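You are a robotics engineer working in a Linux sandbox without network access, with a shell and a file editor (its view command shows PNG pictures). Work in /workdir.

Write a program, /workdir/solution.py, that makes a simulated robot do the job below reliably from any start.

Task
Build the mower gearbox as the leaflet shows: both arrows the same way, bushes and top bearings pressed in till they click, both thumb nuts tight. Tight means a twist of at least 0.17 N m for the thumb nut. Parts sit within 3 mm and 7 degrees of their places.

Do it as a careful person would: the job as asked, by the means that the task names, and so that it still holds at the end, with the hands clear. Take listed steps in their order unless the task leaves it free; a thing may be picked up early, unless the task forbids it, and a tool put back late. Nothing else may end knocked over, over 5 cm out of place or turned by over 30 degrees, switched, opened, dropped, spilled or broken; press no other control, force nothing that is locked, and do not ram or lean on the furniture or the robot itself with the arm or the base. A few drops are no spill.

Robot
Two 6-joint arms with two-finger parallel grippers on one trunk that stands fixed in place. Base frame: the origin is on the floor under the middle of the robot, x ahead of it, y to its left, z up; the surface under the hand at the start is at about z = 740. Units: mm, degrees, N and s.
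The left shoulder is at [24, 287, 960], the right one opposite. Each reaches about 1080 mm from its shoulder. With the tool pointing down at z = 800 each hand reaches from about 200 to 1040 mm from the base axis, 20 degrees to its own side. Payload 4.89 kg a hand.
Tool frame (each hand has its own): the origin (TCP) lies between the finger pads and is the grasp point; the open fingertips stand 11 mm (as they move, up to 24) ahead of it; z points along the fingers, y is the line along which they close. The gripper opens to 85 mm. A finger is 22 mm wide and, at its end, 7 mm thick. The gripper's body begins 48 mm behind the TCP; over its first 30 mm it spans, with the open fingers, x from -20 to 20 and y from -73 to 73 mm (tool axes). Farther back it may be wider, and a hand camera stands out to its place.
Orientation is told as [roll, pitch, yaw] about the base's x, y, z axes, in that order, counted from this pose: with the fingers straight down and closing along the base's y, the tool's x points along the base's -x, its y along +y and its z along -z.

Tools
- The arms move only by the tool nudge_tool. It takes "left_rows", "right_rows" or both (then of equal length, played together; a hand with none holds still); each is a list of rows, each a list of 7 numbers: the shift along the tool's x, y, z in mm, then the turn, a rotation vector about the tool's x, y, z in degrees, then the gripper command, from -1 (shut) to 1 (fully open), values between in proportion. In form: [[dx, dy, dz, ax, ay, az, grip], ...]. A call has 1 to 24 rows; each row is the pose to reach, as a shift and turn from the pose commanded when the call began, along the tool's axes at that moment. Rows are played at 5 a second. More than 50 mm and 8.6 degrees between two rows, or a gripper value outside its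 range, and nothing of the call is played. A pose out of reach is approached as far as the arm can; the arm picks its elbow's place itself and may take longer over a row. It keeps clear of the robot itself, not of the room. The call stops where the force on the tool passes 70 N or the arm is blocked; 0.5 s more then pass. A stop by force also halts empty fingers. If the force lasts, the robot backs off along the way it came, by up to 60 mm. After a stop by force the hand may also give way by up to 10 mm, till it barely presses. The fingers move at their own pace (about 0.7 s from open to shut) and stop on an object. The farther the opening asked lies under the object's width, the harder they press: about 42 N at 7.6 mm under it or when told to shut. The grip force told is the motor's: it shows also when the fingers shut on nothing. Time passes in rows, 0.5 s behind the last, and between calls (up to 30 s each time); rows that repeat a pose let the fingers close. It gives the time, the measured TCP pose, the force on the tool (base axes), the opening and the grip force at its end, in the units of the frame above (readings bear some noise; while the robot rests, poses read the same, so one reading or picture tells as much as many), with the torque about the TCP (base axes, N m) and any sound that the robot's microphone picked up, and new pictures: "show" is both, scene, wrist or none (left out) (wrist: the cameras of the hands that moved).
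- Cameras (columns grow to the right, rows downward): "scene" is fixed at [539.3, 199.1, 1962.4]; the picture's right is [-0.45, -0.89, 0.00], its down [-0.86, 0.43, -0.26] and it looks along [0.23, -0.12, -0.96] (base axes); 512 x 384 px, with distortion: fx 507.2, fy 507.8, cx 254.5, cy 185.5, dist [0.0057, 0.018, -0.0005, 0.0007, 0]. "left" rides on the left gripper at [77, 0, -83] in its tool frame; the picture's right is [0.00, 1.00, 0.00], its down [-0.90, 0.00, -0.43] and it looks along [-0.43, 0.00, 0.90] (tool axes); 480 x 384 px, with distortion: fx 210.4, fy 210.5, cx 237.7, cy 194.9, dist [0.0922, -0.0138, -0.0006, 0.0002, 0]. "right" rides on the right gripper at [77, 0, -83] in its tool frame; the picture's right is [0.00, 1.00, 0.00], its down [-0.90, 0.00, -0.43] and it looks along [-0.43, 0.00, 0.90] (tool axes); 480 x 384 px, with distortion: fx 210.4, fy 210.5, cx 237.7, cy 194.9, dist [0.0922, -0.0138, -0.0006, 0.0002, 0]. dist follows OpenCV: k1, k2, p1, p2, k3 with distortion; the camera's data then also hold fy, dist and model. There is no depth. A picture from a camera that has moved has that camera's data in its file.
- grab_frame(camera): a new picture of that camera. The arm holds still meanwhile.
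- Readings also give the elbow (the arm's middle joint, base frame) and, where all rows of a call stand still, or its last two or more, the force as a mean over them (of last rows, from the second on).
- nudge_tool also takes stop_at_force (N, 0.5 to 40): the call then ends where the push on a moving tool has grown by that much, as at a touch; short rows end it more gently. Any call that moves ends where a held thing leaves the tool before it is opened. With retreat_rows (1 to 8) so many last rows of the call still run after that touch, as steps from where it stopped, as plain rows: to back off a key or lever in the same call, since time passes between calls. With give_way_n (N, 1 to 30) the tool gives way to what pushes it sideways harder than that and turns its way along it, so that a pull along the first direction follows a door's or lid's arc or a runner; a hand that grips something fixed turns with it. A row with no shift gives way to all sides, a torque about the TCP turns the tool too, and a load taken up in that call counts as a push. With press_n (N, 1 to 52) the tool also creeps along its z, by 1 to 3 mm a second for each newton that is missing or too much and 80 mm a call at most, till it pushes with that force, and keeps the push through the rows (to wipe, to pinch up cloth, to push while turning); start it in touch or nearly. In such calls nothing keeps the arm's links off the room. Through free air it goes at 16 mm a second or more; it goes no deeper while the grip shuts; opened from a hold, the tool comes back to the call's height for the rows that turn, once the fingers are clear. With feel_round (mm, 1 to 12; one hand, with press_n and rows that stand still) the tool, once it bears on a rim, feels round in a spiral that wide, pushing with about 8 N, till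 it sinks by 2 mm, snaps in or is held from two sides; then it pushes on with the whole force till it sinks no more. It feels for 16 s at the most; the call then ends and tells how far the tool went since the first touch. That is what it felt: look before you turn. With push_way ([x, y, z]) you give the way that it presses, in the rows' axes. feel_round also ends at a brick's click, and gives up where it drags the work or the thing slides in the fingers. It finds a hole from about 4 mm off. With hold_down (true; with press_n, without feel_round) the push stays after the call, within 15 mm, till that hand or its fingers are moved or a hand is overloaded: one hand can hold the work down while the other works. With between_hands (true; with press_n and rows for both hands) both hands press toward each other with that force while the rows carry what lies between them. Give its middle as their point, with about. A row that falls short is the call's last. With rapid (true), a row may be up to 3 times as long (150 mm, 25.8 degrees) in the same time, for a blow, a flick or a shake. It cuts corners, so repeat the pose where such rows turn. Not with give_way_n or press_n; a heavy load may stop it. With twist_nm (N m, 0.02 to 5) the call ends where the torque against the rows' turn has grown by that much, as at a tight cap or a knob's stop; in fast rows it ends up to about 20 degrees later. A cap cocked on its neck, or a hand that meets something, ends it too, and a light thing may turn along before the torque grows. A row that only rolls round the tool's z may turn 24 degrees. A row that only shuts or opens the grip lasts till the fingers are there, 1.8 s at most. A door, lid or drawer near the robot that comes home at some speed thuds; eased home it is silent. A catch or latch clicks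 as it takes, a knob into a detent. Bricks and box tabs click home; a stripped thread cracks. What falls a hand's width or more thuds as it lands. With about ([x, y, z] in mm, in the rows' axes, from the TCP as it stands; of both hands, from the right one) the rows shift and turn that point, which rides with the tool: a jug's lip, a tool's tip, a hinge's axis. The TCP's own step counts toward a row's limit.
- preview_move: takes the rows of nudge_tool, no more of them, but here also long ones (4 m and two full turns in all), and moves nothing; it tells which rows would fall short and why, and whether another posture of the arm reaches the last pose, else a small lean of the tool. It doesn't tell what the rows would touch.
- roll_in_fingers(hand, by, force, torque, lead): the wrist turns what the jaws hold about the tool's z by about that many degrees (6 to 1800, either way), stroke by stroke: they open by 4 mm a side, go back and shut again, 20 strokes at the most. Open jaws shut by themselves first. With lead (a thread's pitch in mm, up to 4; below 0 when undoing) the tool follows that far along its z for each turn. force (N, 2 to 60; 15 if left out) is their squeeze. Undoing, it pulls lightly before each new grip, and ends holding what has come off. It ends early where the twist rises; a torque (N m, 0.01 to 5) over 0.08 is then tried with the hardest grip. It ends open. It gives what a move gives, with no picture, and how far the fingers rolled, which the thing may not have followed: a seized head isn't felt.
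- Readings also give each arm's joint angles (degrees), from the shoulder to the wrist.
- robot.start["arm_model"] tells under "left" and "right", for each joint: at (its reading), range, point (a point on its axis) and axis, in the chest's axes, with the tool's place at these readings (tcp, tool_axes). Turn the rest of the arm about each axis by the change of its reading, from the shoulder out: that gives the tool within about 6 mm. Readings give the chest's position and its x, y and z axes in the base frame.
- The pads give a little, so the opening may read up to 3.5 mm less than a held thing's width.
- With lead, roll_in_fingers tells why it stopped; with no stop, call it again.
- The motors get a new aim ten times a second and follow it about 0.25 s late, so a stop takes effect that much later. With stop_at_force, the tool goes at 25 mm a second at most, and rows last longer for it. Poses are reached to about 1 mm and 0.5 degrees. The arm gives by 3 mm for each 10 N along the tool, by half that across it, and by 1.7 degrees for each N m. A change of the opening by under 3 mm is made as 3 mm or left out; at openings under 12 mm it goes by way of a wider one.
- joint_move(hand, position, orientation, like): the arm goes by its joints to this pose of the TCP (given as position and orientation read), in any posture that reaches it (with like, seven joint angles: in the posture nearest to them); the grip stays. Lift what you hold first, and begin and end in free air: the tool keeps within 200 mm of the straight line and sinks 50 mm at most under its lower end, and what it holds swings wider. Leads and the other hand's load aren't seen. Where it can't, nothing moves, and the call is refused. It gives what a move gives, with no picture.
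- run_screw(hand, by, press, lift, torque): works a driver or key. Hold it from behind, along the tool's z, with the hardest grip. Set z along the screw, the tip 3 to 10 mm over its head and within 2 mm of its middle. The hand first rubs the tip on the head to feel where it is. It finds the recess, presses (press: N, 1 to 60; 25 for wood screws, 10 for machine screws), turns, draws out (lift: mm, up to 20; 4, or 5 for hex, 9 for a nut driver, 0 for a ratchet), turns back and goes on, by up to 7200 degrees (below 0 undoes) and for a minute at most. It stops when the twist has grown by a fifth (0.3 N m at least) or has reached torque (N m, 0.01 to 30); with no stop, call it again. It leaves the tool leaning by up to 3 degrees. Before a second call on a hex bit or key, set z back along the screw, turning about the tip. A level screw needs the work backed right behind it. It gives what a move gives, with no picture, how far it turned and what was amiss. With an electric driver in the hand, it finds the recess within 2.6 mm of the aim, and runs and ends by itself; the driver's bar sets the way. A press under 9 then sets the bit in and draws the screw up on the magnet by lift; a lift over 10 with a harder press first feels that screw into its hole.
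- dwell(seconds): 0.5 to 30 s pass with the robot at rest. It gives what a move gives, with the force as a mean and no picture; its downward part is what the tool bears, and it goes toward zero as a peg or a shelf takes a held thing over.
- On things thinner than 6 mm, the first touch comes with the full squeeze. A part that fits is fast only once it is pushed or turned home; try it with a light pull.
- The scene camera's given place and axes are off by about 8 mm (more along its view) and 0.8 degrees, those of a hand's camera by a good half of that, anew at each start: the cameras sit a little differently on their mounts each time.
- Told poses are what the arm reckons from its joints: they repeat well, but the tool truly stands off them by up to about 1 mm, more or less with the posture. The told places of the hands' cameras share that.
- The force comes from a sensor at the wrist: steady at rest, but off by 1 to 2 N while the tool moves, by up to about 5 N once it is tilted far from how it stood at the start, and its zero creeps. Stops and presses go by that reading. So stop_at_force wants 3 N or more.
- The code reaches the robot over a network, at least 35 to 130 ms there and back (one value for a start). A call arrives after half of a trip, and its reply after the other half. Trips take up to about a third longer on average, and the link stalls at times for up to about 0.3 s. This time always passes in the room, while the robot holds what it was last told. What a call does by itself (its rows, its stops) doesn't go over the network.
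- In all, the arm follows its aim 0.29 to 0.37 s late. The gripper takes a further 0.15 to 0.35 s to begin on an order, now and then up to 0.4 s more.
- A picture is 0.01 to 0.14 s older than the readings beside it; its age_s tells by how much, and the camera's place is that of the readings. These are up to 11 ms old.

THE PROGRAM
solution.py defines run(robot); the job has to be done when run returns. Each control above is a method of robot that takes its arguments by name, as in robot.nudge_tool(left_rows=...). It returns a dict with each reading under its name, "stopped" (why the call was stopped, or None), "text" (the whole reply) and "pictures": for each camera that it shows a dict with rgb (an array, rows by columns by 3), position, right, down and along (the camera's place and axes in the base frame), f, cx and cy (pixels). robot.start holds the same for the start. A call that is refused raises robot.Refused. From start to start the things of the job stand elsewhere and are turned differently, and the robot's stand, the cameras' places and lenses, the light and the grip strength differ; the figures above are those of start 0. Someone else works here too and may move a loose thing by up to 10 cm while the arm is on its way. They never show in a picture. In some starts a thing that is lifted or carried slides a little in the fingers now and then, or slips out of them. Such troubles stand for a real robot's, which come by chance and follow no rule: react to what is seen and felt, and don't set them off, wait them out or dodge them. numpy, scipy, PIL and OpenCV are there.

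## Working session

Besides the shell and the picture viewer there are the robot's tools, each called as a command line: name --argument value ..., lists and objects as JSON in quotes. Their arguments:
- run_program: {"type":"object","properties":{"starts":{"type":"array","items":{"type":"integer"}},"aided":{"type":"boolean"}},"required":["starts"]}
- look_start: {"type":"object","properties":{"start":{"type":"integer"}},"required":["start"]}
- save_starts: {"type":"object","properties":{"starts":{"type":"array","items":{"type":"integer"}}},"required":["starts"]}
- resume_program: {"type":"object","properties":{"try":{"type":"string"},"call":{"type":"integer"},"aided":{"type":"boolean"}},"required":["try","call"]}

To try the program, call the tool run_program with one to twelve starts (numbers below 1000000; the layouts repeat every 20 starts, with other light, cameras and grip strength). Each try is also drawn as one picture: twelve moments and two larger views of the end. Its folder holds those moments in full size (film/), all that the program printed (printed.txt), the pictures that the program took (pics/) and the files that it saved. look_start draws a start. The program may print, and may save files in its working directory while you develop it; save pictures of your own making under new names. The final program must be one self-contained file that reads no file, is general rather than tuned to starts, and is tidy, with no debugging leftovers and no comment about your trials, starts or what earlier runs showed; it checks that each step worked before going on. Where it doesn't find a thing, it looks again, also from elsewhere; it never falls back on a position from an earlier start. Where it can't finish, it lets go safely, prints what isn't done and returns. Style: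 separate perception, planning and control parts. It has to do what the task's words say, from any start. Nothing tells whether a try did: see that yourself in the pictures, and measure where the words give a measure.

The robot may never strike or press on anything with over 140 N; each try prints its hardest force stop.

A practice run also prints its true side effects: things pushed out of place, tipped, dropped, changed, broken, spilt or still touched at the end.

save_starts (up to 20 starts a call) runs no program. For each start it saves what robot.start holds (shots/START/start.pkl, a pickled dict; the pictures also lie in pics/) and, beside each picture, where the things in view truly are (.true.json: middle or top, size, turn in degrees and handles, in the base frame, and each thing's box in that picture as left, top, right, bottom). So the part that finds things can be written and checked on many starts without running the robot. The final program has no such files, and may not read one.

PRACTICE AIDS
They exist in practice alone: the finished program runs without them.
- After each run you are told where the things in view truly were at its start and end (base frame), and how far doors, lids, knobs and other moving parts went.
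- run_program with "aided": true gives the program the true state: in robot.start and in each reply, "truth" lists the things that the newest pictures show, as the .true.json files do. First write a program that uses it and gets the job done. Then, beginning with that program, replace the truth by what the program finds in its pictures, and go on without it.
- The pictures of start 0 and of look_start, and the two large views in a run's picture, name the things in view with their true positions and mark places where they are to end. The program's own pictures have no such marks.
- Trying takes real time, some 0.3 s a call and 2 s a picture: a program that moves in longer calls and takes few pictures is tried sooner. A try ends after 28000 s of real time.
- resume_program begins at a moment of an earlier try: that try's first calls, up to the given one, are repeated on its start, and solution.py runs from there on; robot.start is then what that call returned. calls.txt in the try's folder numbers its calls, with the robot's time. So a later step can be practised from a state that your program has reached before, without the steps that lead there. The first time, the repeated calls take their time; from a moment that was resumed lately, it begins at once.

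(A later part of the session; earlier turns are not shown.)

```bash
cd /workdir; cat src/16_strays.py src/20_reach.py src/22_scene.py
```

```text
# ----------------------------------------------------------------------------------------------
# Perception: parts that have been dropped or moved
# ----------------------------------------------------------------------------------------------

class Ground:
    """Where a stray part can be: on the bench or on what stands there, or upright in one of its perches."""

    def __init__(self, supports, perches, others):
        self.heights, self.tree = np.r_[supports[:, 2], BENCH_Z], cKDTree(supports[:, :2])
        self.perches, self.others = perches, others

    def under(self, points):
        nearest = self.tree.query(points[:, :2], 8, distance_upper_bound=5.0)[1]
        return np.c_[points[:, :2], self.heights[nearest].max(1)]

    def free(self, part):
        return all(np.linalg.norm(part.middle - other.middle) > 9 for other in self.others)


def strangeness(hues):
    """How far a colour is from the wood's."""
    return np.clip((np.linalg.norm(hues, axis=-1) - 0.08) / 0.3, 0, 1)


def try_rests(views, kind, feet, blur):
    """Tries a part on these feet in every way that it can lie. Gives the sightings, the best one first."""
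    middle = feet.mean(0)
    step = min(15.0, 360.0 / kind.height)
    ways = [(yaw, tilt) for tilt in kind.rests
            for yaw in np.arange(0, 360 - 180 * (kind.alike_both_ways and tilt == 90) if tilt % 180 else 1, step)]
    return sorted((try_shifts(views, Part(kind, middle, *way), feet - middle, blur) for way in ways), key=lambda sighting: -sighting.score)


def settle(views, part):
    """Fits a part's place and tilt to the pictures' edges."""
    kind, standing = part.kind, part.tilt % 180 == 0

    def pose_of(values):
        axes = attitude(*values[3:])
        return values[:3] - kind.height / 2 * axes[:, 2], axes

    def outline_for(view, values):
        origin, axes = pose_of(values)
        return part_outline(kind, (view.eye - origin) @ axes)

    slack = [3, 3, 1, 0.01, 0.01] if standing else [3, 3, 1, 10, 3]
    values = fit_outline(views, outline_for, pose_of, [*part.middle, part.yaw, part.tilt], slack, (2.5, 1.75, 1.25)).values
    tilt = part.tilt if standing else values[4]
    foot = values[:3] - kind.depth(tilt) * UP
    return Part(kind, foot if abs(foot[2] - part.foot[2]) > 2.5 else np.r_[foot[:2], part.foot[2]], values[3], tilt)


def best_sighting(views, kind, feet, ground, count):
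    """The part that suits the pictures best among all that can lie on these feet, or None."""
    middle = feet.mean(0)
    views = views_on(views, middle + 10 * UP, 4)
    if not views:
        return None
    sightings = try_rests(views, kind, feet, 1.5)
    perches = [part for part in ground.perches if apart(part.foot, middle) < np.ptp(feet[:, 0])]
    sightings += [try_shifts(views, part, level_grid(1, 1.0), 1.5) for part in perches]
    sightings = sorted((sighting for sighting in sightings if ground.free(sighting.part)), key=lambda sighting: -sighting.score)
    chosen = []
    for sighting in sightings:
        axis = sighting.part.axes[:, 2]
        if len(chosen) < count and all(axis @ other.axes[:, 2] < 0.94 or np.linalg.norm(other.foot - sighting.part.foot) > 6 for other in chosen):
            chosen.append(sighting.part)
    return max((try_shifts(views, settle(views, part), np.zeros((1, 3)), 0.8) for part in chosen), key=lambda sighting: sighting.score, default=None)


def find_strays(views, kind, last, ground):
    """Searches pictures for a part that was last known to be at a place. Gives the likeliest sightings first."""
    level = BENCH_Z + min(kind.radius, kind.height / 2)
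    specks = Chart(views, strangeness, level, 7 + 2 * int(kind.radius / 3)).peaks(60)
    specks = [speck for speck in specks if all(apart(speck, other.foot) > other.kind.radius + 3 for other in ground.others)]
    tiles = [speck + level_grid(6 + max(kind.radius, kind.height / 2) / 2, 2.0) for speck in specks[:14]]
    tiles += [last + shift + level_grid(18, 2.0) for shift in level_grid(36, 36)]
    sightings = [best_sighting(views, kind, ground.under(tile), ground, 1) for tile in tiles]
    found = []
    for sighting in sorted(filter(None, sightings), key=lambda sighting: -sighting.score):
        if sighting.agreement > 0.4 and all(apart(sighting.part.foot, other.part.foot) > 10 for other in found):
            found.append(sighting)
    return found


def examine(views, guess, ground):
    """Tells from close pictures how a part lies near a guess. Gives the part, or None if it is not there."""
    sighting = best_sighting(views, guess.kind, ground.under(guess.foot + level_grid(10, 1.5)), ground, 4)
    return sighting.part if sighting and sighting.agreement > 0.55 else None


# ----------------------------------------------------------------------------------------------
# Planning: reach and room
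# ----------------------------------------------------------------------------------------------

EYE_IN_TOOL = np.array([77.0, 0.0, -83.0])
FULL_OPENING, PAD_HALF, PAD_LENGTH = 85.0, 11.0, 34.0
WRIST_RADIUS = 55.0


class Reach:
    """What one arm reaches in its working posture, from the lengths of its links."""

    def __init__(self, model, chest):
        point, axis = np.array(model['point']) + chest, np.array(model['axis'])
        self.shoulder = point[0]
        self.upper = np.linalg.norm(np.cross(point[3] - point[1], axis[1]))
        self.fore = np.linalg.norm(np.cross(point[4] - point[3], axis[1]))
        self.offset = (point[6] - point[0]) @ axis[1]
        self.link = abs((point[6] - point[5]) @ axis[5])
        self.hand = abs((np.array(model['tcp']) + chest - point[5]) @ axis[6])

    def azimuth(self, point):
        """The heading of the arm when its last joint is over a point."""
        out = point - self.shoulder
        return np.degrees(np.arctan2(out[1], out[0]) - np.arcsin(np.clip(self.offset / np.hypot(out[0], out[1]), -1, 1)))

    def wrist(self, pose):
        """The places of the wrist's three joints, from the hand to the forearm's end."""
        last = pose.position - self.hand * pose.axes[:, 2]
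        across = heading(self.azimuth(last) + 90)
        link = np.cross(pose.axes[:, 2], across)
        middle = last - self.link * link / np.linalg.norm(link)
        return np.array([last, middle, middle - self.offset * across])

    def solve(self, pose):
        """The elbow's bend and the wrist's roll."""
        last, middle, first = self.wrist(pose)
        span, link = first - self.shoulder, last - middle
        bend = (span @ span - self.upper ** 2 - self.fore ** 2) / (2 * self.upper * self.fore)
        return np.degrees([np.arccos(np.clip(bend, -1, 1)), np.arctan2(-pose.axes[:, 1] @ link, -pose.axes[:, 0] @ link)])

    def holds(self, pose, bend=20.0):
        elbow, roll = self.solve(pose)
        return bend <= elbow <= 135 and abs(roll) <= 168

    def unwound(self, pose):
        """The same pose, with its yaw counted as the wrist has to roll."""
        azimuth = self.azimuth(pose.position - self.hand * pose.axes[:, 2])
        return replace(pose, yaw=azimuth + wrap(pose.yaw - azimuth))

    def nearest(self, pose, bend=16.0):
        """The pose, drawn towards the shoulder till the arm reaches it."""
        inward = (self.shoulder - pose.position) * [1, 1, 0]
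        step = 3 * inward / np.linalg.norm(inward)
        for _ in range(150):
            if self.solve(pose)[0] >= bend:
                break
            pose = pose.moved(step)
        return pose


def eye_at(place, yaw, tilt):
    """The tool pose that brings the camera to a place."""
    turned = Pose(np.array(place, float), yaw, tilt)
    return turned.moved(-turned.axes @ EYE_IN_TOOL)


def sighting(target, distance, yaw, tilt, slant=20.0):
    """The tool pose whose camera sees a target from so far, along a ray that slants so much from the fingers."""
    ray = Pose(target, yaw, tilt).axes @ [-np.sin(np.radians(slant)), 0, np.cos(np.radians(slant))]
    return eye_at(target - distance * ray, yaw, tilt)


def line(start, goal, step, turn=8.0):
    """Evenly spaced poses from just after start up to goal."""
    shift, swing, lean = goal.position - start.position, goal.yaw - start.yaw, goal.tilt - start.tilt
    count = int(np.ceil(max(np.linalg.norm(shift) / step, np.hypot(swing, lean) / turn, 1e-6)))
    return [Pose(start.position + shift * t, start.yaw + swing * t, start.tilt + lean * t) for t in np.arange(1, count + 1) / count]


def prism(half, corner, top, bottom=0.0):
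    """Points on the top and the walls of an upright block with rounded corners."""
    half = np.array(half, float)
    grid = np.stack(np.meshgrid(*(np.linspace(-h, h, int(h / 3) + 2) for h in half), indexing='ij'), -1)
    core = np.clip(grid, corner - half, half - corner)
    grid = core + (grid - core) * corner / np.maximum(np.linalg.norm(grid - core, axis=-1, keepdims=True), corner)
    rim = np.concatenate([grid[0], grid[-1], grid[1:-1, 0], grid[1:-1, -1]])
    layers = [np.insert(grid.reshape(-1, 2), 2, top, 1)] + [np.insert(rim, 2, z, 1) for z in np.arange(top - 7, bottom, -7)]
    return np.concatenate(layers)


def column(radius, top, bottom=0.0):
    return prism((radius, radius), radius, top, bottom)


def part_points(part):
    kind = part.kind
    if part.tilt % 180 == 0 or kind in RINGS:
        points = np.concatenate([column(radius, top, bottom) for bottom, top, radius in kind.tiers])
    else:
        points = np.arange(0, kind.height + 1, 4)[:, None, None] * UP + column(kind.radius, 0)
    return points.reshape(-1, 3) @ part.axes.T + part.origin


BODY = BODY_MIDDLE * heading(0)
STUD_POINTS = np.concatenate([column(4, STUD_TOP) + along * heading(0) for along in STUDS])
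BASE_POINTS = np.r_[prism(BASE_HALF, 12, FLANGE_TOP) + BODY, prism(COVER_HALF, 25, DECK_TOP, FLANGE_TOP) + BODY, STUD_POINTS]
COVER_POINTS = np.r_[prism(COVER_HALF, 25, COVER_SHOULDER), prism((106, 21), 14, COVER_TOP, COVER_SHOULDER)] + BODY
RACK_POINTS = prism(RACK_HALF, 1, RACK_TOP)


def beside(points, frame, half):
    """The level distance of points from the oblong of the base or the cover."""
    return np.linalg.norm(np.maximum(np.abs(frame.local(points)[..., :2] - BODY[:2]) - half, 0), axis=-1)


@dataclass
class Scene:
    """What is known of the bench: where things stand and how far the gearbox is built."""
    base: Frame = None
    cover: Frame = None           # as long as it is loose
    rack: Frame = None
    leaflet: tuple = None
    loose: list = field(default_factory=list)
    filled: list = field(default_factory=list)
    covered: bool = False
    doubted: list = field(default_factory=list)    # BASE, COVER and parts, where they have to be found again
    felt: list = field(default_factory=list)       # places where the hand has met something unseen

    def gearbox_outline(self, eye):
        return gearbox_outline(eye, self.filled, self.covered)

    def in_seat(self, seat):
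        return Part(seat.kind, self.base.point(seat.along, 0, seat.height))

    def parts(self, *left_out):
        return [part for part in self.loose if part not in left_out] + [self.in_seat(seat) for seat in self.filled]

    def leaflet_points(self):
        right, left = self.leaflet
        along = (left - right) / apart(left, right)
        edge = right + np.arange(-20, apart(left, right) + 20, 10)[:, None] * along
        return np.concatenate([edge + z * (UP + 0.42 * np.cross(along, UP)) for z in np.arange(0, 270, 12)])

    def obstacles(self, *left_out):
        """Points on everything that the hand must not hit."""
        points = [np.zeros((0, 3))] + [part_points(part) for part in self.parts(*left_out)]
        points += [column(2, place[2] - BENCH_Z) + np.r_[place[:2], BENCH_Z] for place in self.felt]
        if self.leaflet:
            points.append(self.leaflet_points())
        if self.rack:
            points.append(self.rack.world(RACK_POINTS))
        if self.base and BASE not in left_out:
            points.append(self.base.world(np.r_[BASE_POINTS, COVER_POINTS + DECK_TOP * UP] if self.covered else BASE_POINTS))
        if self.cover and COVER not in left_out:
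            points.append(self.cover.world(COVER_POINTS))
        return np.concatenate(points)

    def ground(self, part):
        """Where this part can have got to."""
        others = self.parts(part)
        points = replace(self, loose=[], leaflet=None, felt=[], filled=[seat for seat in self.filled if seat.kind not in SHAFTS]).obstacles()
        off_studs = np.min([np.linalg.norm(points[:, :2] - self.base.point(along)[:2], axis=1) for along in STUDS], 0) > 4.5
        perches = [Part(part.kind, self.base.point(seat.along, 0, height)) for seat in SEATS if seat.kind is part.kind and seat not in self.filled
                   for height in np.arange(seat.height, seat.height + 13, 2.0)]
        if self.rack and part.kind in SHAFTS:
            perches += [Part(part.kind, self.rack.point(x, 0, RACK_FLOOR)) for x in RACK_HOLES]
        return Ground(points[off_studs], perches, others)

    def missing(self, kinds=RINGS):
        """One entry for each part that is neither built in nor known to be on the bench."""
        return [kind for kind in kinds for _ in range(kind.count - sum(thing.kind is kind for thing in self.loose + self.filled))]

    def news(self, places):
        """Those of the places seen where no part is known to stand."""
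        bodies = [(frame, half) for frame, half in ((self.base, BASE_HALF), (self.cover, COVER_HALF)) if frame]
        return [place for place in places if all(beside(place[0].part.foot, *body) > 3 for body in bodies)
                and all(apart(place[0].part.foot, part.foot) > 10 for part in self.loose)]

    def add_missing(self, places):
        self.loose += [sighting.part for sighting in identify(self.news(places), self.missing())]

    def note_moved(self, places):
        """Takes in parts that a picture shows in a new place and no longer in their old one."""
        unseen = [part for part in self.loose if all(apart(place[0].part.foot, part.foot) > 10 for place in places)]
        for best, *_ in self.news(places):
            near = [part for part in unseen if part.kind is best.part.kind and not part.tilt and apart(part.foot, best.part.foot) < 115]
            if near and best.agreement > 0.6:
                part = min(near, key=lambda part: apart(part.foot, best.part.foot))
                unseen.remove(part)
                part.foot = best.part.foot

    def lose(self, kind, place, yaw=0.0):
        """Notes that a thing has left the hand or its seat there, so that it is looked for."""
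        place = np.r_[place[:2], BENCH_Z]
        if kind is COVER:
            self.cover = Frame(place - BODY_MIDDLE * heading(yaw), yaw)
            self.doubted.append(COVER)
        else:
            self.loose.append(Part(kind, place))
            self.doubted.append(self.loose[-1])


@dataclass(frozen=True)
class Hold:
    """How a thing sits in the hand."""
    kind: Shape
    width: float
    middle: np.ndarray    # the thing's middle in the tool's frame
    tilt: float           # the tool's tilt where the thing is taken or set down
    lean: float = 0.0     # the thing's own tilt there
    slack: float = 4.5    # how much narrower it may turn out to be

    @property
    def opening(self):
        return min(self.width + 16, FULL_OPENING)

    @property
    def tips(self):
        """How high the fingertips' lowest corner is over the thing's foot."""
        cos, sin, _ = heading(self.tilt)
        x, _, z = self.middle
        return self.kind.depth(self.lean) + x * sin - PAD_HALF * abs(sin) - (fingertip_lead(self.width) - z) * cos

    @property
    def hover(self):
        """The rise that brings the fingertips well over the thing."""
        return self.kind.top(self.lean) - self.tips + 13

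    @property
    def box(self):
        half = np.array([COVER_HALF[0] if self.kind is COVER else self.kind.radius, self.kind.radius, self.kind.height / 2])
        return np.array([np.c_[-half, half]])

    def pose(self, foot, yaw):
        turned = Pose(foot + self.kind.depth(self.lean) * UP, yaw, self.tilt)
        return turned.moved(-turned.axes @ self.middle)

    def turned(self, angle):
        return replace(self, tilt=self.tilt - angle, lean=self.lean - angle)


def upright_hold(kind, tilt, height=None):
    """The hold on a standing thing. A leaning finger is set so that its lowest corner ends at the height."""
    aside = np.clip(tilt / 4, -5, 5)
    tips = (height or kind.grip_height) + (PAD_HALF - abs(aside)) * abs(heading(tilt)[1])
    middle = np.array([aside, 0, fingertip_lead(2 * kind.tiers[-1][2])]) + Pose(UP, 0.0, tilt).axes[2] * (kind.height / 2 - tips)
    return Hold(kind, 2 * kind.tiers[-1][2], middle, tilt)


def turning_hold(kind, tilt, lean, turn):
    """The hold across a fallen part's widest tier that grips most of it, with the fingertips clear of the floor
    both before and after the turn. Gives None if there is none."""
    bottom, top, radius = max(kind.tiers, key=lambda tier: tier[2])
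    lead = fingertip_lead(2 * radius)
    middles = level_grid(30, 0.75)[:, [0, 2, 1]] + (lead - 10) * UP
    holds = Hold(kind, 2 * radius, middles.T, tilt, lean)
    axis = Pose(UP, 0.0, tilt).axes.T @ attitude(0.0, lean)[:, 2]
    x, _, z = (middles + (np.linspace(bottom, top, 60) - kind.height / 2)[:, None, None] * axis).T
    gripped = (top - bottom) * ((np.abs(x) < PAD_HALF - 0.5) & (z < lead - 0.5) & (z > lead - PAD_LENGTH)).mean(1)
    before, after = holds.tips, holds.turned(turn).tips
    scores = np.minimum(gripped, 9) + 0.6 * (np.minimum(before, 4) + np.minimum(after, 4)) - 0.05 * np.linalg.norm(middles - (lead - 8) * UP, axis=1)
    scores[(gripped < 3) | (before < 1.3) | (after < -1)] = -np.inf
    return replace(holds, middle=middles[scores.argmax()]) if np.isfinite(scores.max()) else None


def gap_to_boxes(points, boxes):
    out = np.maximum(np.maximum(boxes[:, :, 0] - points[:, None], points[:, None] - boxes[:, :, 1]), 0)
    return np.sqrt((out * out).sum(2).min(initial=1e6))


def room(reach, poses, opening, obstacles, hold=None, least=-1.0, floor=BENCH_Z):
    """How near the wrist, the hand and its load come to the obstacles and the floor. The count ends once that is under least."""
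    hand, gap = np.array([box for each in np.atleast_1d(opening) for box in hand_boxes(each)]), 40.0
    for pose in poses:
        solids = [(hand, pose.position, pose.axes)]
        if hold:
            solids.append((hold.box, pose.position + pose.axes @ hold.middle, attitude(pose.yaw, pose.tilt - hold.tilt + hold.lean)))
        for boxes, place, axes in solids:
            lowest = place[2] + (boxes * axes[2][:, None]).min(2).sum(1).min()
            near = obstacles[obstacles[:, 2] > lowest - gap]
            near = near[np.abs(near[:, :2] - place[:2]).max(1) < 200]
            gap = min(gap, lowest - floor, gap_to_boxes((near - place) @ axes, boxes))
        joints = reach.wrist(pose)
        joints = np.r_[joints, (joints[1:] + joints[:-1]) / 2]
        near = obstacles[obstacles[:, 2] > joints[:, 2].min() - WRIST_RADIUS - gap]
        gap = min(gap, np.linalg.norm(near[:, None] - joints, axis=2).min(initial=1e3) - WRIST_RADIUS, joints[:, 2].min() - WRIST_RADIUS - BENCH_Z)
        if gap < least:
            break
    return gap


def room_to_descend(reach, hold, foot, yaw, obstacles):
    """The room for the open hand on its way straight down to a thing; below 0 if the arm does not reach it so."""
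    pose = hold.pose(foot, yaw)
    if not (reach.holds(pose) and reach.holds(pose.raised(max(hold.hover, 34)))):
        return -1.0
    higher = obstacles[obstacles[:, 2] > foot[2] + hold.tips - 0.8]
    return room(reach, [pose.raised(rise) for rise in (0, 12, 25, 40, 60)], hold.opening, higher, least=3, floor=0)
```

```bash
cd /workdir; cat src/24_plans.py src/30_arm.py
```

```text
# ----------------------------------------------------------------------------------------------
# Planning: routes, looks, grasps and places
# ----------------------------------------------------------------------------------------------

TILTS = (0, -10, -19, -28, -36, -44)
STEEPEST_MOUNT = 20
LEAST_TILT, MOST_TILT = -52, 38


def plan_route(reach, start, goal, openings, obstacles, hold=None):
    """The lowest clear way up, across and down. Gives the three legs as lists of poses."""
    goal, routes = reach.unwound(goal), []
    for height in max(start.position[2], goal.position[2]) + np.arange(0, 240, 12):
        corners = [start, start.at_height(height), goal.at_height(height), goal]
        steps = (30, 45, 30) if hold else (40, 65, 35)
        legs = [[reach.nearest(pose) for pose in line(a, b, step, 19)] for a, b, step in zip(corners, corners[1:], steps)]
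        poses = [start] + sum(legs, [])
        aside = [pose for a, b in zip(poses, poses[1:]) for pose in line(a, b, 12, 7)
                 if all(apart(pose.position, end.position) + abs(pose.yaw - end.yaw) + abs(pose.tilt - end.tilt) > 3 for end in (start, goal))]
        routes.append((room(reach, aside, openings, obstacles, hold, 6), legs))
        if routes[-1][0] >= 14:
            break
    gap, legs = max(routes, key=lambda route: route[0])
    return legs if gap >= 6 else None


def plan_look(reach, target, yaw, tilt, distances, opening, obstacles, hold=None, slants=(-6, 0, 9, 18), free_sight=False):
    """A pose so turned whose camera sees the target as squarely and nearly as may be. Gives its cost and the pose."""
    options = sorted((abs(slant + tilt) + 0.2 * (distance - distances[0]), distance, slant) for distance in distances for slant in slants)
    higher = obstacles[obstacles[:, 2] > target[2] + 8] - target
    for cost, distance, slant in options:
        pose = sighting(target, distance, yaw, tilt, slant)
        if reach.holds(pose) and room(reach, [pose], opening, obstacles, hold) >= 14:
            way = (pose.position + pose.axes @ EYE_IN_TOOL - target) / distance
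            if not free_sight or np.linalg.norm(np.cross(higher, way), axis=1).min(initial=99) > 12:
                return cost, pose
    return None


def plan_overviews(arms, target, obstacles, close=False):
    """Arms and poses for pictures round a point, the best one first and the others from other sides."""
    distances, slants = ((150, 175, 200), (25, 34)) if close else ((220, 260), (18, 30))
    options = []
    for arm, turn, tilt in itertools.product(arms, np.arange(-160, 161, 20), (0, -15, -30, -44)):
        look = plan_look(arm.reach, target, arm.reach.azimuth(target) + turn, tilt, distances, FULL_OPENING, obstacles, slants=slants, free_sight=close)
        if look:
            eye = look[1].position + look[1].axes @ EYE_IN_TOOL
            distance = np.linalg.norm(eye - target)
            options.append((0.3 * abs(tilt) + 0.2 * distance + 25 * arm.parked, arm, look[1], (eye - target) / distance))
    chosen = []
    while options and len(chosen) < 3:
        def cost(option):
            return option[0] - 120 * min([0.65] + [np.linalg.norm(option[3] - other[3]) for other in chosen])

        chosen.append(options.pop(int(np.argmin([cost(option) for option in options]))))
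    return [(arm, pose) for _, arm, pose, _ in sorted(chosen, key=lambda option: (option[1].parked, option[1].reach.unwound(option[2]).yaw))]


@dataclass
class Grasp:
    """A way to take a thing: with which arm, how, and from where to look at it first."""
    cost: float
    arm: object
    hold: Hold
    yaw: float
    look: Pose = None
    along: float = BODY_MIDDLE    # where the base or the cover is taken
    turn: float = 0.0             # how far a fallen part is then turned towards upright


def cheapest(grasps):
    return min(filter(None, grasps), key=lambda grasp: grasp.cost, default=None)


def effort(arm, yaw, gap):
    return 4 * max(14 - gap, 0) + 0.04 * abs(yaw - arm.pose.yaw) + 10 * arm.parked


def plan_grasp(arms, part, holds, obstacles, usable=lambda arm, hold: True):
    """The best grasp of a standing part, with the first of the holds that its place allows."""
    top = part.foot + part.kind.height * UP
    for hold in holds:
        grasps = []
        for arm in arms:
            yaws = arm.reach.azimuth(part.foot) + np.arange(-165, 166, 15)
            gaps = [(yaw, gap) for yaw in yaws if (gap := room_to_descend(arm.reach, hold, part.foot, yaw, obstacles)) >= 4]
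            for yaw, gap in gaps if gaps and usable(arm, hold) else []:
                look = (plan_look(arm.reach, top, yaw, hold.tilt, (135, 160, 190), hold.opening, obstacles, free_sight=True)
                        or plan_look(arm.reach, top, yaw, hold.tilt, (220,), hold.opening, obstacles))
                if look:
                    grasps.append(Grasp(abs(hold.tilt) + look[0] + effort(arm, yaw, gap), arm, hold, yaw, look[1]))
        if grasps:
            return cheapest(grasps)
    return None


def plan_turn(arms, part, obstacles):
    """A grasp of a fallen part with which it can be turned towards upright, or at least be carried to a better place."""
    kind = part.kind
    ways = [(part.yaw, part.tilt), (part.yaw + 180, -part.tilt)]
    if kind.alike_both_ways:
        ways += [(part.yaw + 180, 180 - part.tilt), (part.yaw, part.tilt - 180)]
    if part.tilt == 180:
        ways = list(itertools.product(np.arange(0, 360, 20), (180, -180)))
    holds = lru_cache(partial(turning_hold, kind))

    def grasps(turning):
        for yaw, lean in ways:
            turn = float(np.clip(lean, -90, 90)) * turning
            for tilt in np.unique(np.linspace(LEAST_TILT + max(turn, 0), MOST_TILT + min(turn, 0), 7).round()):
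                hold = holds(tilt, lean, turn)
                for arm in arms if hold else []:
                    gap = room_to_descend(arm.reach, hold, part.foot, yaw, obstacles)
                    cost = 0.5 * (abs(tilt) + abs(tilt - turn) + abs(lean - turn)) + effort(arm, yaw, gap)
                    yield Grasp(cost, arm, hold, yaw, turn=turn) if gap >= 3 else None

    return cheapest(grasps(True)) or cheapest(grasps(False)) or plan_rough_grasp(arms, part, obstacles)


def plan_rough_grasp(arms, part, obstacles):
    """A grasp of a fallen part that is not square to its axis: the fingers push it straight as they shut."""
    kind, grasps = part.kind, []
    for askew, tilt in itertools.product(np.arange(15, 360, 15), TILTS):
        cos, sin, _ = np.abs(heading(askew))
        width = 2 * kind.radius * (cos if kind in RINGS else 1 / max(cos, 0.1)) + min(kind.height, 30) * sin
        if width < 72 and (kind in RINGS or sin < 0.6):
            lying = Hold(kind, width, np.array([np.clip(tilt / 3, -9, 9), 0, 0]), tilt, part.tilt, width - 8)
            hold = replace(lying, middle=lying.middle + Pose(UP, 0.0, tilt).axes[2] * (lying.tips - 1.8))
            for arm in arms:
                gap = room_to_descend(arm.reach, hold, part.foot, part.yaw + askew, obstacles)
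                grasps += [Grasp(abs(tilt) + 60 * sin + effort(arm, part.yaw + askew, gap), arm, hold, part.yaw + askew)] * bool(gap >= 3)
    return cheapest(grasps)


def plan_mount(reach, scene, seat, hold):
    """The tool's yaw for putting a part into its seat, and the pose from which to measure the gearbox first."""
    base, options = scene.base, []
    obstacles, foot = scene.obstacles(), base.point(seat.along, 0, seat.height)
    on_axis = np.linalg.norm((obstacles - foot)[:, :2], axis=1) < 5.5
    thinned = np.where(on_axis[:, None], obstacles * UP + foot * [1, 1, 0], obstacles) - 3 * UP
    target = base.point(0.6 * seat.along, 0, DECK_TOP + scene.covered * COVER_TOP)
    for turn in np.arange(0, 360, 15):
        yaw, askew = base.yaw + turn, abs((turn + 90) % 180 - 90)
        swings = (0, -16, 16) if seat.teeth else (0,)
        if all(reach.holds(hold.pose(foot + rise * UP, yaw + swing)) for swing in swings for rise in (0, seat.entries[0] - seat.height + 10)):
            gap = room_to_descend(reach, hold, foot, yaw, thinned)
            look = gap >= 4 and plan_look(reach, target, yaw, hold.tilt, (185, 210, 235, 260, 290), hold.width, obstacles, hold, (0, 8, 16))
            if look:
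                options.append((0.3 * askew + look[0] + 4 * max(12 - gap, 0), yaw, look[1]))
    return min(options, key=lambda option: option[0])[1:] if options else None


def plan_press(arms, scene, seat):
    """The first of the arms that can press on a part upright, its yaw, and a pose from which to measure the gearbox."""
    base, obstacles = scene.base, scene.obstacles()
    over = base.point(seat.along, 0, seat.height + seat.kind.height + 60)
    for arm in arms:
        poses = [arm.reach.unwound(Pose(over, base.yaw + turn)) for turn in (0, 180)]
        for pose in sorted(poses, key=lambda pose: abs(pose.yaw - arm.pose.yaw)):
            if arm.reach.holds(pose, 18):
                target = base.point(0.6 * seat.along, 0, DECK_TOP + scene.covered * COVER_TOP)
                look = plan_look(arm.reach, target, pose.yaw, 0, (185, 210, 240, 270), 32, obstacles, slants=(0, 8, 16, 24))
                if look:
                    return arm, pose.yaw, look[1]
    return None


def plan_set_down(arm, scene, takers, banned=None):
    """A free spot for the part in the hand, where one of the takers reaches it well. Gives the spot and the tool's yaw."""
    obstacles, hold = scene.obstacles(), arm.hold
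    spots = np.array([(x, y, BENCH_Z) for x in np.arange(BENCH_FRONT + 50, 900, 12) for y in np.arange(-570, 571, 12)])
    gaps = cKDTree(obstacles[:, :2]).query(spots[:, :2])[0] - hold.kind.radius
    tall = cKDTree(obstacles[obstacles[:, 2] > BENCH_Z + 40, :2]).query(spots[:, :2])[0]
    allowed = ~banned(spots, hold.kind.radius) if banned else True
    may_fall = hold.lean != 0 or hold.kind in SHAFTS
    for spacing in (60, 45, 26) if may_fall else (26,):
        free = allowed & (gaps > spacing) & (tall > spacing + 45) & (spots[:, 0] > BENCH_FRONT + 2 * spacing - 10)
        for spot in sorted(spots[free], key=partial(apart, arm.position)):
            if any(taker.reach.solve(Pose(spot + 120 * UP))[0] >= 32 + 20 * may_fall for taker in takers):
                for yaw in sorted(arm.reach.azimuth(spot) + np.arange(-160, 161, 20), key=lambda yaw: abs(yaw - arm.pose.yaw)):
                    if room_to_descend(arm.reach, hold, spot, yaw, obstacles) >= 7:
                        return spot, yaw
    return None


def swept_gap(points, frame, half, shift):
    """How near a sliding body comes to each point."""
    return np.min([beside(points - t * shift, frame, half) for t in np.linspace(0, 1, 2 + int(np.linalg.norm(shift) / 12))], 0)


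def plan_slides(frame, half, suits, fixed, movable):
    """Shifts that bring the base or the cover to a place that suits, the easiest first, each with the parts in its way."""
    fixed = fixed[beside(fixed, frame, half) < 330]
    fixed = fixed[np.unique(np.round(fixed[:, :2] / 5), axis=0, return_index=True)[1]]
    feet, radii = np.array([part.foot for part in movable]).reshape(-1, 3), np.array([part.kind.radius for part in movable])
    fixed_gap, loose_gap = np.minimum(beside(fixed, frame, half) - 2, 12), np.minimum(beside(feet, frame, half) - radii - 1, 12)
    slides = []
    for shift in level_grid(260, 10):
        moved = frame.moved(shift)
        front = min(moved.point(BODY_MIDDLE + x, y)[0] for x in (-half[0], half[0]) for y in (-half[1], half[1]))
        if front > BENCH_FRONT + 10 and (beside(fixed, moved, half) > 22).all() and suits(moved):
            if (swept_gap(fixed, frame, half, shift) >= fixed_gap).all():
                blocking = (swept_gap(feet, frame, half, shift) - radii < loose_gap) | (beside(feet, moved, half) - radii < 16)
                slides.append((100 * blocking.sum() + np.linalg.norm(shift), shift, list(itertools.compress(movable, blocking))))
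    return [slide[1:] for slide in sorted(slides, key=lambda slide: slide[0])]


def builders(arms, base, bend):
    """The arms that reach both studs with the tool upright."""
    poses = [Pose(base.point(along, 0, STUD_TOP + 45)) for along in STUDS]
    return [arm for arm in arms if all(arm.reach.solve(pose)[0] >= bend for pose in poses)]


def plan_body_grasp(arms, body, frame, alongs, steepest, obstacles, usable):
    """The best grasp across the base or the cover, at one of these places along it."""
    top = frame.point(BODY_MIDDLE, 0, body.height)
    for tilt in (tilt for tilt in (0, -8, 8, -16, 16, -24, -32, -40) if abs(tilt) <= steepest):
        hold, grasps = upright_hold(body, tilt), []
        for arm, along, yaw in itertools.product(arms, alongs, (frame.yaw, frame.yaw + 180)):
            gap = room_to_descend(arm.reach, hold, frame.point(along), yaw, obstacles)
            if gap >= 5 and usable(arm, hold, frame.point(along), yaw):
                look = plan_look(arm.reach, top, yaw, tilt, (200, 230, 260), hold.opening, obstacles, slants=(-4, 4, 12, 20))
                grasps.append(Grasp((look[0] if look else 40) + 0.3 * abs(along - BODY_MIDDLE) + 3 * max(12 - gap, 0), arm, hold, yaw, look and look[1], along))
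        for grasp in sorted(grasps, key=lambda grasp: grasp.cost):
            looks = [grasp.look] if grasp.look else [pose for _, pose in plan_overviews([grasp.arm], top, obstacles)]
            if looks:
                return replace(grasp, look=looks[0])
    return None


def survey_poses(arm, shift):
    """Three rows of poses from which a hand's camera sees its half of the bench."""
    ys = np.array((590, 410, 230, 50) if arm.outward > 0 else (-560, -390, -220, -60)) + shift[1]

    def facing_out(x, y, z, tilt):
        return eye_at([x + shift[0], y, z], arm.reach.azimuth(np.array([x - 40.0, y, 900])) + 160 * arm.outward, tilt)

    poses = [eye_at([685 + shift[0], y, 990], 0, -10) for y in ys]
    poses += [facing_out(810, y, 990, -12) for y in ys[::-1]] + [facing_out(930, y, 1015, -28) for y in ys]
    return [arm.reach.nearest(pose, 20) for pose in poses]


def calibration_poses(arm, target):
    """Poses that show the base from all round, so that the camera's mount can be told from the base's place."""
    poses = []
    for roll, side in ((155, -1), (155, 1), (80, 1), (80, -1), (0, -1), (0, 1), (-80, 1), (-80, -1), (-155, -1), (-155, 1)):
        yaw = arm.reach.azimuth(target) + arm.outward * roll
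        pose = sighting(target, 230, yaw, -20 if abs(roll) > 100 else 0, 22).moved(70 * side * heading(yaw + 90))
        poses.append(arm.reach.nearest(pose.at_height(max(pose.position[2], 884)), 22))
    return poses


# ----------------------------------------------------------------------------------------------
# Control: one arm
# ----------------------------------------------------------------------------------------------

class Setback(Exception):
    """A step went wrong in a way that another attempt may mend."""


class Unfinished(Exception):
    """The job cannot go on."""


class Arm:
    """Moves one arm. It keeps track of the pose last commanded, from which the robot counts each call's rows."""

    def __init__(self, robot, side, sounds):
        self.robot, self.side, self.sounds = robot, side, sounds
        self.outward = 1 if side == 'left' else -1
        self.reach = Reach(robot.start['arm_model'][side], np.array(robot.start['chest position']))
        self.camera = Camera()
        self.opening, self.hold, self.parked = FULL_OPENING, None, False
        self.read(robot.start)
        self.aim_where_it_is()

    def read(self, reply):
        self.stopped = reply.get('stopped') or ''
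        self.position = np.array(reply[f'{self.side}_position'], float)
        self.axes = Rotation.from_euler('xyz', reply[f'{self.side}_orientation'], degrees=True).as_matrix() @ TOOL_DOWN
        self.force = np.array(reply[f'{self.side}_wrist_force'], float)
        self.width = reply[f'{self.side}_grip_width']
        self.sounds += re.findall(r'heard: (.*)', reply.get('text', ''))

    def call(self, control, **arguments):
        self.parked = False
        try:
            self.read(getattr(self.robot, control)(**arguments))
        except self.robot.Refused as refusal:
            raise Setback(f'the robot refused a move: {refusal}') from None

    def aim_where_it_is(self):
        self.aim, self.arrivals = (self.position, self.axes), 1

    def refine_aim(self, pose):
        """Averages out what is left of the doubt about the commanded pose since the last stop."""
        self.arrivals = min(self.arrivals + 1, 8)
        turn = Rotation.from_matrix(self.axes @ pose.axes.T).as_rotvec() / self.arrivals
        self.aim = pose.position + (self.position - pose.position) / self.arrivals, Rotation.from_rotvec(turn).as_matrix() @ pose.axes

    @property
    def pose(self):
        place, axes = self.aim
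        yaw = np.degrees(np.arctan2(-axes[0, 1], axes[1, 1]))
        return self.reach.unwound(Pose(place, yaw, np.degrees(np.arctan2(axes[:, 2] @ heading(yaw), -axes[2, 2]))))

    @property
    def held_foot(self):
        return self.position + self.axes @ self.hold.middle - self.hold.kind.depth(self.hold.lean) * UP

    @property
    def tips_z(self):
        return self.position[2] - fingertip_lead(self.width)

    def row(self, pose):
        place, axes = self.aim
        turn = Rotation.from_matrix(axes.T @ pose.axes).as_rotvec(degrees=True)
        return [float(value) for value in (*axes.T @ (pose.position - place), *turn, 2 * self.opening / FULL_OPENING - 1)]

    def follow(self, poses, **options):
        """Plays the poses as rows and tells whether the last was reached."""
        for first in range(0, len(poses), 24):
            chunk = poses[first:first + 24]
            self.call('nudge_tool', **{f'{self.side}_rows': [self.row(pose) for pose in chunk]}, **options)
            halted = self.stopped and 'hold nothing' not in self.stopped
            if halted or 'press_n' in options or np.linalg.norm(self.position - chunk[-1].position) > 4:
                self.aim_where_it_is()
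                return False
            self.refine_aim(chunk[-1])
        return True

    def move(self, goal, step=25.0, **options):
        """Goes straight to a pose. A push that ends on the way counts as a lost load, so the move is taken up again."""
        for _ in range(3):
            arrived = self.follow(line(self.pose, self.reach.unwound(goal), step), **options)
            if arrived or 'left the tool' not in self.stopped:
                break
        return arrived

    def rise(self, height, step=15.0, **options):
        return self.move(self.reach.nearest(self.pose.raised(height)), step, **options)

    def set_opening(self, opening):
        self.opening = float(np.clip(opening, 0, FULL_OPENING))
        self.follow([self.pose] * 2)

    def look(self):
        picture = self.robot.grab_frame(camera=self.side)['pictures'][self.side]
        return View(picture, self.camera, self.position, self.axes, self.width)
```

```bash
cd /workdir; cat src/32_crew.py src/38_scout.py
```

```text
# ----------------------------------------------------------------------------------------------
# Control: handling things
# ----------------------------------------------------------------------------------------------

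TOUCH = 4.0
PRESS_OPENING = 13.5
NUT_TORQUE = 0.26


def descent(start, end, careful, fast=4.5):
    """Falling heights from start to end, close together round the careful ones."""
    heights = [max(start, end + 0.1)]
    while heights[-1] > end:
        ahead = min((heights[-1] - height for height in careful if heights[-1] > height - 3), default=99)
        heights.append(max(heights[-1] - np.clip(ahead - 2, 1.0, fast), end))
    return heights[1:]


class Crew:
    """Both arms among the things on the bench. One works while the other stands aside."""

    def __init__(self, robot, scene):
        self.scene, self.sounds = scene, []
        self.arms = [Arm(robot, side, self.sounds) for side in ('left', 'right')]

    def heard(self, sound):
        """Whether the microphone has picked up this sound since it was last asked for."""
        count = len(self.sounds)
        self.sounds[:] = [each for each in self.sounds if sound not in each]
        return len(self.sounds) < count

    def travel(self, arm, goal, opening=None):
        opening = arm.opening if opening is None or arm.hold else opening
        for _ in range(3):
            openings = [arm.hold.width] if arm.hold else [arm.opening, opening]
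            legs = plan_route(arm.reach, arm.pose, goal, openings, self.scene.obstacles(), arm.hold)
            if legs is None:
                raise Setback(f'the {arm.side} arm finds no clear way')
            up, across, down = (leg + leg[-1:] for leg in legs)
            if opening != arm.opening:
                if not arm.follow(up, rapid=True):
                    continue
                arm.opening, up = opening, []
            arrived = arm.follow(up + across + down, rapid=True)
            self.check_hold(arm)
            if arrived:
                return
        raise Setback(f'the {arm.side} arm is held up on its way')

    def park(self, arm):
        if not arm.parked:
            self.travel(arm, Pose(np.array([560.0, 520.0 * arm.outward, 1000.0])))
            arm.parked = True

    def go(self, arm, goal, opening=None):
        for other in self.arms:
            if other is not arm:
                self.park(other)
        self.travel(arm, goal, opening)

    def look_from(self, arm, pose, opening=None):
        self.go(arm, pose, opening)
        return arm.look()

    def check_hold(self, arm):
        hold = arm.hold
        if hold and 'left the tool' in arm.stopped:
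            arm.follow([arm.pose] * 4)
        if hold and abs(arm.width - hold.width) > 3.5:
            self.scene.lose(hold.kind, arm.held_foot, arm.pose.yaw)
            self.let_go(arm, hold.opening, 20)
            raise Setback(f'the {hold.kind.name} has slipped out of the fingers')

    def close_on(self, arm, hold, foot, yaw):
        """Comes down round a thing and shuts the fingers on it."""
        pose = hold.pose(foot, yaw)
        self.go(arm, pose.raised(hold.hover), hold.opening)
        if abs(arm.width - hold.opening) > 3:
            arm.set_opening(hold.opening)
        if not arm.move(pose, 3.5, stop_at_force=5):
            if np.linalg.norm(arm.position - pose.position) > 2.5:
                tips = [arm.position + arm.axes @ [0, side * (arm.width / 2 + 4), fingertip_lead(arm.width)] for side in (-1, 1)]
                self.scene.felt[:] = tips
                arm.move(pose.raised(hold.hover), 15)
                raise Setback('the fingers met something on their way down')
            arm.move(pose.at_height(arm.position[2] + 0.6))
        arm.set_opening(0)
        if not -hold.slack < arm.width - hold.width < 2.5:
            self.let_go(arm, hold.opening, hold.hover)
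            raise Setback(f'the fingers did not find the {hold.kind.name}')

    def pick(self, arm, hold, foot, yaw):
        self.close_on(arm, hold, foot, yaw)
        middle = arm.axes.T @ (foot + hold.kind.depth(hold.lean) * UP - arm.position)
        arm.hold = replace(hold, width=arm.width, middle=middle * [1, 0, 1])

    def lift(self, arm):
        hold, start = arm.hold, arm.pose
        lifted = arm.rise(34, 6, stop_at_force=20)
        self.check_hold(arm)
        if not lifted and arm.position[2] < start.position[2] + 25:
            arm.move(start, 4, stop_at_force=TOUCH)
            self.scene.lose(hold.kind, arm.held_foot, arm.pose.yaw)
            self.let_go(arm, hold.opening, hold.hover)
            raise Setback(f'the {hold.kind.name} is caught on something')

    def let_go(self, arm, opening, rise):
        arm.hold = None
        arm.set_opening(opening)
        arm.rise(rise)

    def lower(self, arm, place, yaw, end, careful):
        """Lowers the load over a place till it touches or its foot is at the height end. Gives the height reached."""
        start = arm.held_foot[2] - place[2]
        poses = [arm.hold.pose(place + height * UP, yaw) for height in descent(start, end, careful)]
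        if not arm.follow(poses, stop_at_force=TOUCH + (arm.hold.kind is COVER)):
            self.check_hold(arm)
            arm.move(arm.hold.pose(np.r_[place[:2], arm.held_foot[2] + 0.3], yaw))
        self.check_hold(arm)
        return arm.held_foot[2] - place[2]

    def set_down(self, arm, spot, yaw):
        hold = arm.hold
        self.go(arm, hold.pose(spot + 34 * UP, yaw))
        height = self.lower(arm, spot, yaw, -3.5, [0])
        if height > 6 + 6 * len(self.scene.felt):
            self.scene.felt.append(spot + height * UP)
            arm.rise(20)
            raise Setback(f'something is in the way where the {hold.kind.name} was to stand')
        self.let_go(arm, hold.opening, hold.hover)

    def feel_round(self, arm):
        """Lets a part that bears on a rim find its way in."""
        arm.follow([arm.pose] * 2, press_n=8, feel_round=4, push_way=[float(value) for value in -arm.axes[2]])
        self.check_hold(arm)

    def insert(self, arm, seat, base, yaw):
        """Lowers the part in the hand into its seat. Tells whether it was felt to arrive, rather than just to be well in."""
        hold, place = arm.hold, base.point(seat.along)
        rest = THREAD_START if seat.kind is NUT else seat.height + 1.5 * seat.snaps
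        gates = seat.entries + (seat.teeth,) * bool(seat.teeth)
        over = hold.pose(place + (gates[0] + 10) * UP, yaw)
        self.go(arm, over)
        free, turned, easings, feelings = arm.force, yaw, 3, 1 + (seat.kind is not COVER)
        swings = [8, -8, 16, -16, 4, -4, 12, -12]
        while (height := self.lower(arm, place, turned, rest - 1.8, (*gates, rest))) > rest + 2.3:
            push = (arm.force - free) * [1, 1, 0]
            if np.linalg.norm(push) > 1.6 and easings:
                place, easings = place + 0.2 * push, easings - 1
            elif height < gates[-1] - 5:
                return False
            elif height < seat.teeth + 4 and swings:
                arm.move(hold.pose(place + (height + 1.5) * UP, turned))
                turned = yaw + swings.pop(0)
                arm.move(hold.pose(place + (height + 1.5) * UP, turned))
            elif feelings and height > seat.teeth + 4:
                self.feel_round(arm)
                place, feelings = np.r_[arm.held_foot[:2], place[2]], feelings - 1
            else:
                arm.move(arm.pose.at_height(over.position[2]), 5)
                self.check_hold(arm)
                raise Setback(f'the {seat.kind.name} does not go into its place')
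        return True

    def bear_on(self, arm, top, yaw):
        """Sets the nearly shut fingers on a part's top, a shaft between them. Gives how far over top they touch."""
        def tips_at(height):
            return Pose(top + (height + fingertip_lead(PRESS_OPENING)) * UP, yaw)

        self.go(arm, tips_at(36), 32)
        if arm.move(tips_at(14), 6, stop_at_force=TOUCH):
            arm.set_opening(PRESS_OPENING)
            arm.follow([tips_at(height) for height in descent(14, -3.5, [1], 2.5)], stop_at_force=TOUCH)
        return arm.tips_z - top[2]

    def press(self, arm, forces):
        """Pushes down harder step by step till something snaps in. Tells whether it did."""
        for force in forces:
            arm.follow([arm.pose] * 6, press_n=force)
            if self.heard('snap'):
                return True
        return False

    def withdraw(self, arm):
        arm.rise(4)
        arm.set_opening(32)
        arm.rise(32)

    def screw_down(self, arm):
        """Turns the nut between the fingers down its stud. Tells whether it got tight."""
        arm.hold = None
        for _ in range(5):
            arm.call('roll_in_fingers', hand=arm.side, by=1800, force=15, torque=NUT_TORQUE, lead=THREAD_PITCH)
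            arm.aim_where_it_is()
            arm.opening = arm.width
            if 'twist' in arm.stopped or arm.tips_z < BENCH_Z + NUT_SEATS[0].height + 1:
                break
        return 'rose to the torque' in arm.stopped

    def slide(self, frame, grasp, shift):
        """Draws the base or the cover over the bench. Gives the frame where it should be then."""
        arm, hold = grasp.arm, grasp.hold
        self.close_on(arm, hold, frame.point(grasp.along), grasp.yaw)
        start = arm.pose
        arm.follow(line(start, start.moved(shift), 5), stop_at_force=18)
        shift = (arm.position - start.position) * [1, 1, 0]
        self.let_go(arm, hold.opening, 30)
        return frame.moved(shift)


# ----------------------------------------------------------------------------------------------
# Control: looking
# ----------------------------------------------------------------------------------------------

SURVEY_SHIFTS = ((0, 0), (40, -80), (-35, 60))


class Scout:
    """Looks for things with the hands' cameras and keeps the scene up to date."""

    def __init__(self, crew):
        self.crew, self.scene, self.arms = crew, crew.scene, crew.arms
        self.shifts, self.measured_by = itertools.cycle(SURVEY_SHIFTS), None

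    def survey(self):
        """Pictures of the whole bench, from other places each time."""
        shift, views = next(self.shifts), []
        for arm in self.arms[::-1]:
            own = [self.crew.look_from(arm, pose, FULL_OPENING) for pose in survey_poses(arm, shift)]
            if not arm.camera.wood.any():
                learn_wood(own)
            views += own
        return views

    def views_round(self, point, close=False):
        return [self.crew.look_from(arm, pose, FULL_OPENING) for arm, pose in plan_overviews(self.arms, point, self.scene.obstacles(), close)]

    def widening_looks(self, place):
        """Sets of pictures: first of a place, then of the whole bench."""
        for look in (partial(self.views_round, place + 20 * UP), self.survey) * 2:
            if views := look():
                yield views

    def take_stock(self):
        """Finds the base, learns the cameras' mounts on it, and then finds everything else."""
        scene, views = self.scene, self.survey()
        base = find_body(views, base_outline, greyness, 12, BASE_HALF, (-12.0, -6.0, 0.0, 6.0, 12.0))
        if base is None:
            raise Setback('the base is not in sight')
        for arm in self.arms:
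            own = [self.crew.look_from(arm, pose) for pose in calibration_poses(arm, np.r_[base.point(BODY_MIDDLE)[:2], BENCH_Z + DECK_TOP])]
            base = calibrate(own, base)
            if base is None:
                raise Setback(f'the {arm.side} camera gives no steady place for the base')
            views += own
        for view in views:
            view.mount(view.camera.error)
        scene.base, scene.leaflet = base, find_leaflet(views, base)
        self.add_missing(views)
        for _ in range(2):
            if scene.missing() or not scene.cover or not scene.rack:
                self.add_missing(self.survey())

    def add_missing(self, views):
        scene = self.scene
        scene.cover = scene.cover or find_body(views, cover_outline, redness, COVER_SHOULDER, COVER_HALF)
        if not scene.rack and (rack := find_rack(views)):
            scene.rack = rack
            scene.loose += [Part(seat.kind, rack.point(x, 0, RACK_FLOOR)) for x, seat in zip(RACK_HOLES, SHAFT_SEATS)]
        scene.add_missing(find_rings(views))

    def confirm_part(self, part, grasp):
        """Measures a standing part from close by, and takes in what has changed round it."""
        view = self.crew.look_from(grasp.arm, grasp.look, grasp.hold.opening)
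        foot = locate_part(view, part.kind, part.foot, 8)
        if foot is None:
            self.scene.doubted.append(part)
            raise Setback(f'the {part.kind.name} is not where it was')
        part.foot = foot
        self.scene.note_moved(find_rings([view]))

    def measure(self, body, arm, pose, opening=None):
        """Measures the base or the cover with this arm's camera."""
        scene, view = self.scene, self.crew.look_from(arm, pose, opening)
        frame = track_body(view, *((scene.gearbox_outline, scene.base) if body is BASE else (cover_outline, scene.cover)))
        if frame is None:
            scene.doubted.append(body)
            raise Setback(f'the {body.name} is not where it was')
        setattr(scene, body.name, frame)
        if body is BASE:
            self.measured_by = arm
        return frame

    def settle_doubts(self):
        """Finds again whatever has been missed or dropped."""
        doubted = self.scene.doubted
        while doubted:
            thing = doubted[0]
            self.search_part(thing) if isinstance(thing, Part) else self.search_body(thing)
            doubted[:] = [other for other in doubted if other is not thing]

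    def search_body(self, body):
        scene = self.scene
        if body is COVER:
            signs = cover_outline, redness, COVER_SHOULDER, COVER_HALF, (0.0, 9.0, 18.0)
        elif scene.covered:
            signs = scene.gearbox_outline, redness, DECK_TOP + COVER_SHOULDER, COVER_HALF
        else:
            signs = scene.gearbox_outline, greyness, 12, BASE_HALF
        last = getattr(scene, body.name) or scene.base
        for views in self.widening_looks(last.place):
            if frame := find_body(views, *signs):
                raised = frame.place[2] > BENCH_Z + 4
                setattr(scene, body.name, frame if raised else Frame(np.r_[frame.place[:2], BENCH_Z], frame.yaw))
                self.measured_by = None
                return
        raise Unfinished(f'the {body.name} cannot be found')

    def search_part(self, part):
        """Finds a part that may have moved or fallen over, and how it lies."""
        scene, last = self.scene, part.foot
        ground = scene.ground(part)
        for views in self.widening_looks(last):
            for guess in find_strays(views, part.kind, last, ground)[:3]:
                part.become(guess.part)
                if found := examine(self.views_round(part.middle, close=True), part, ground):
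                    return part.become(found)
        scene.loose.remove(part)
        raise Unfinished(f'the {part.kind.name} cannot be found')
```

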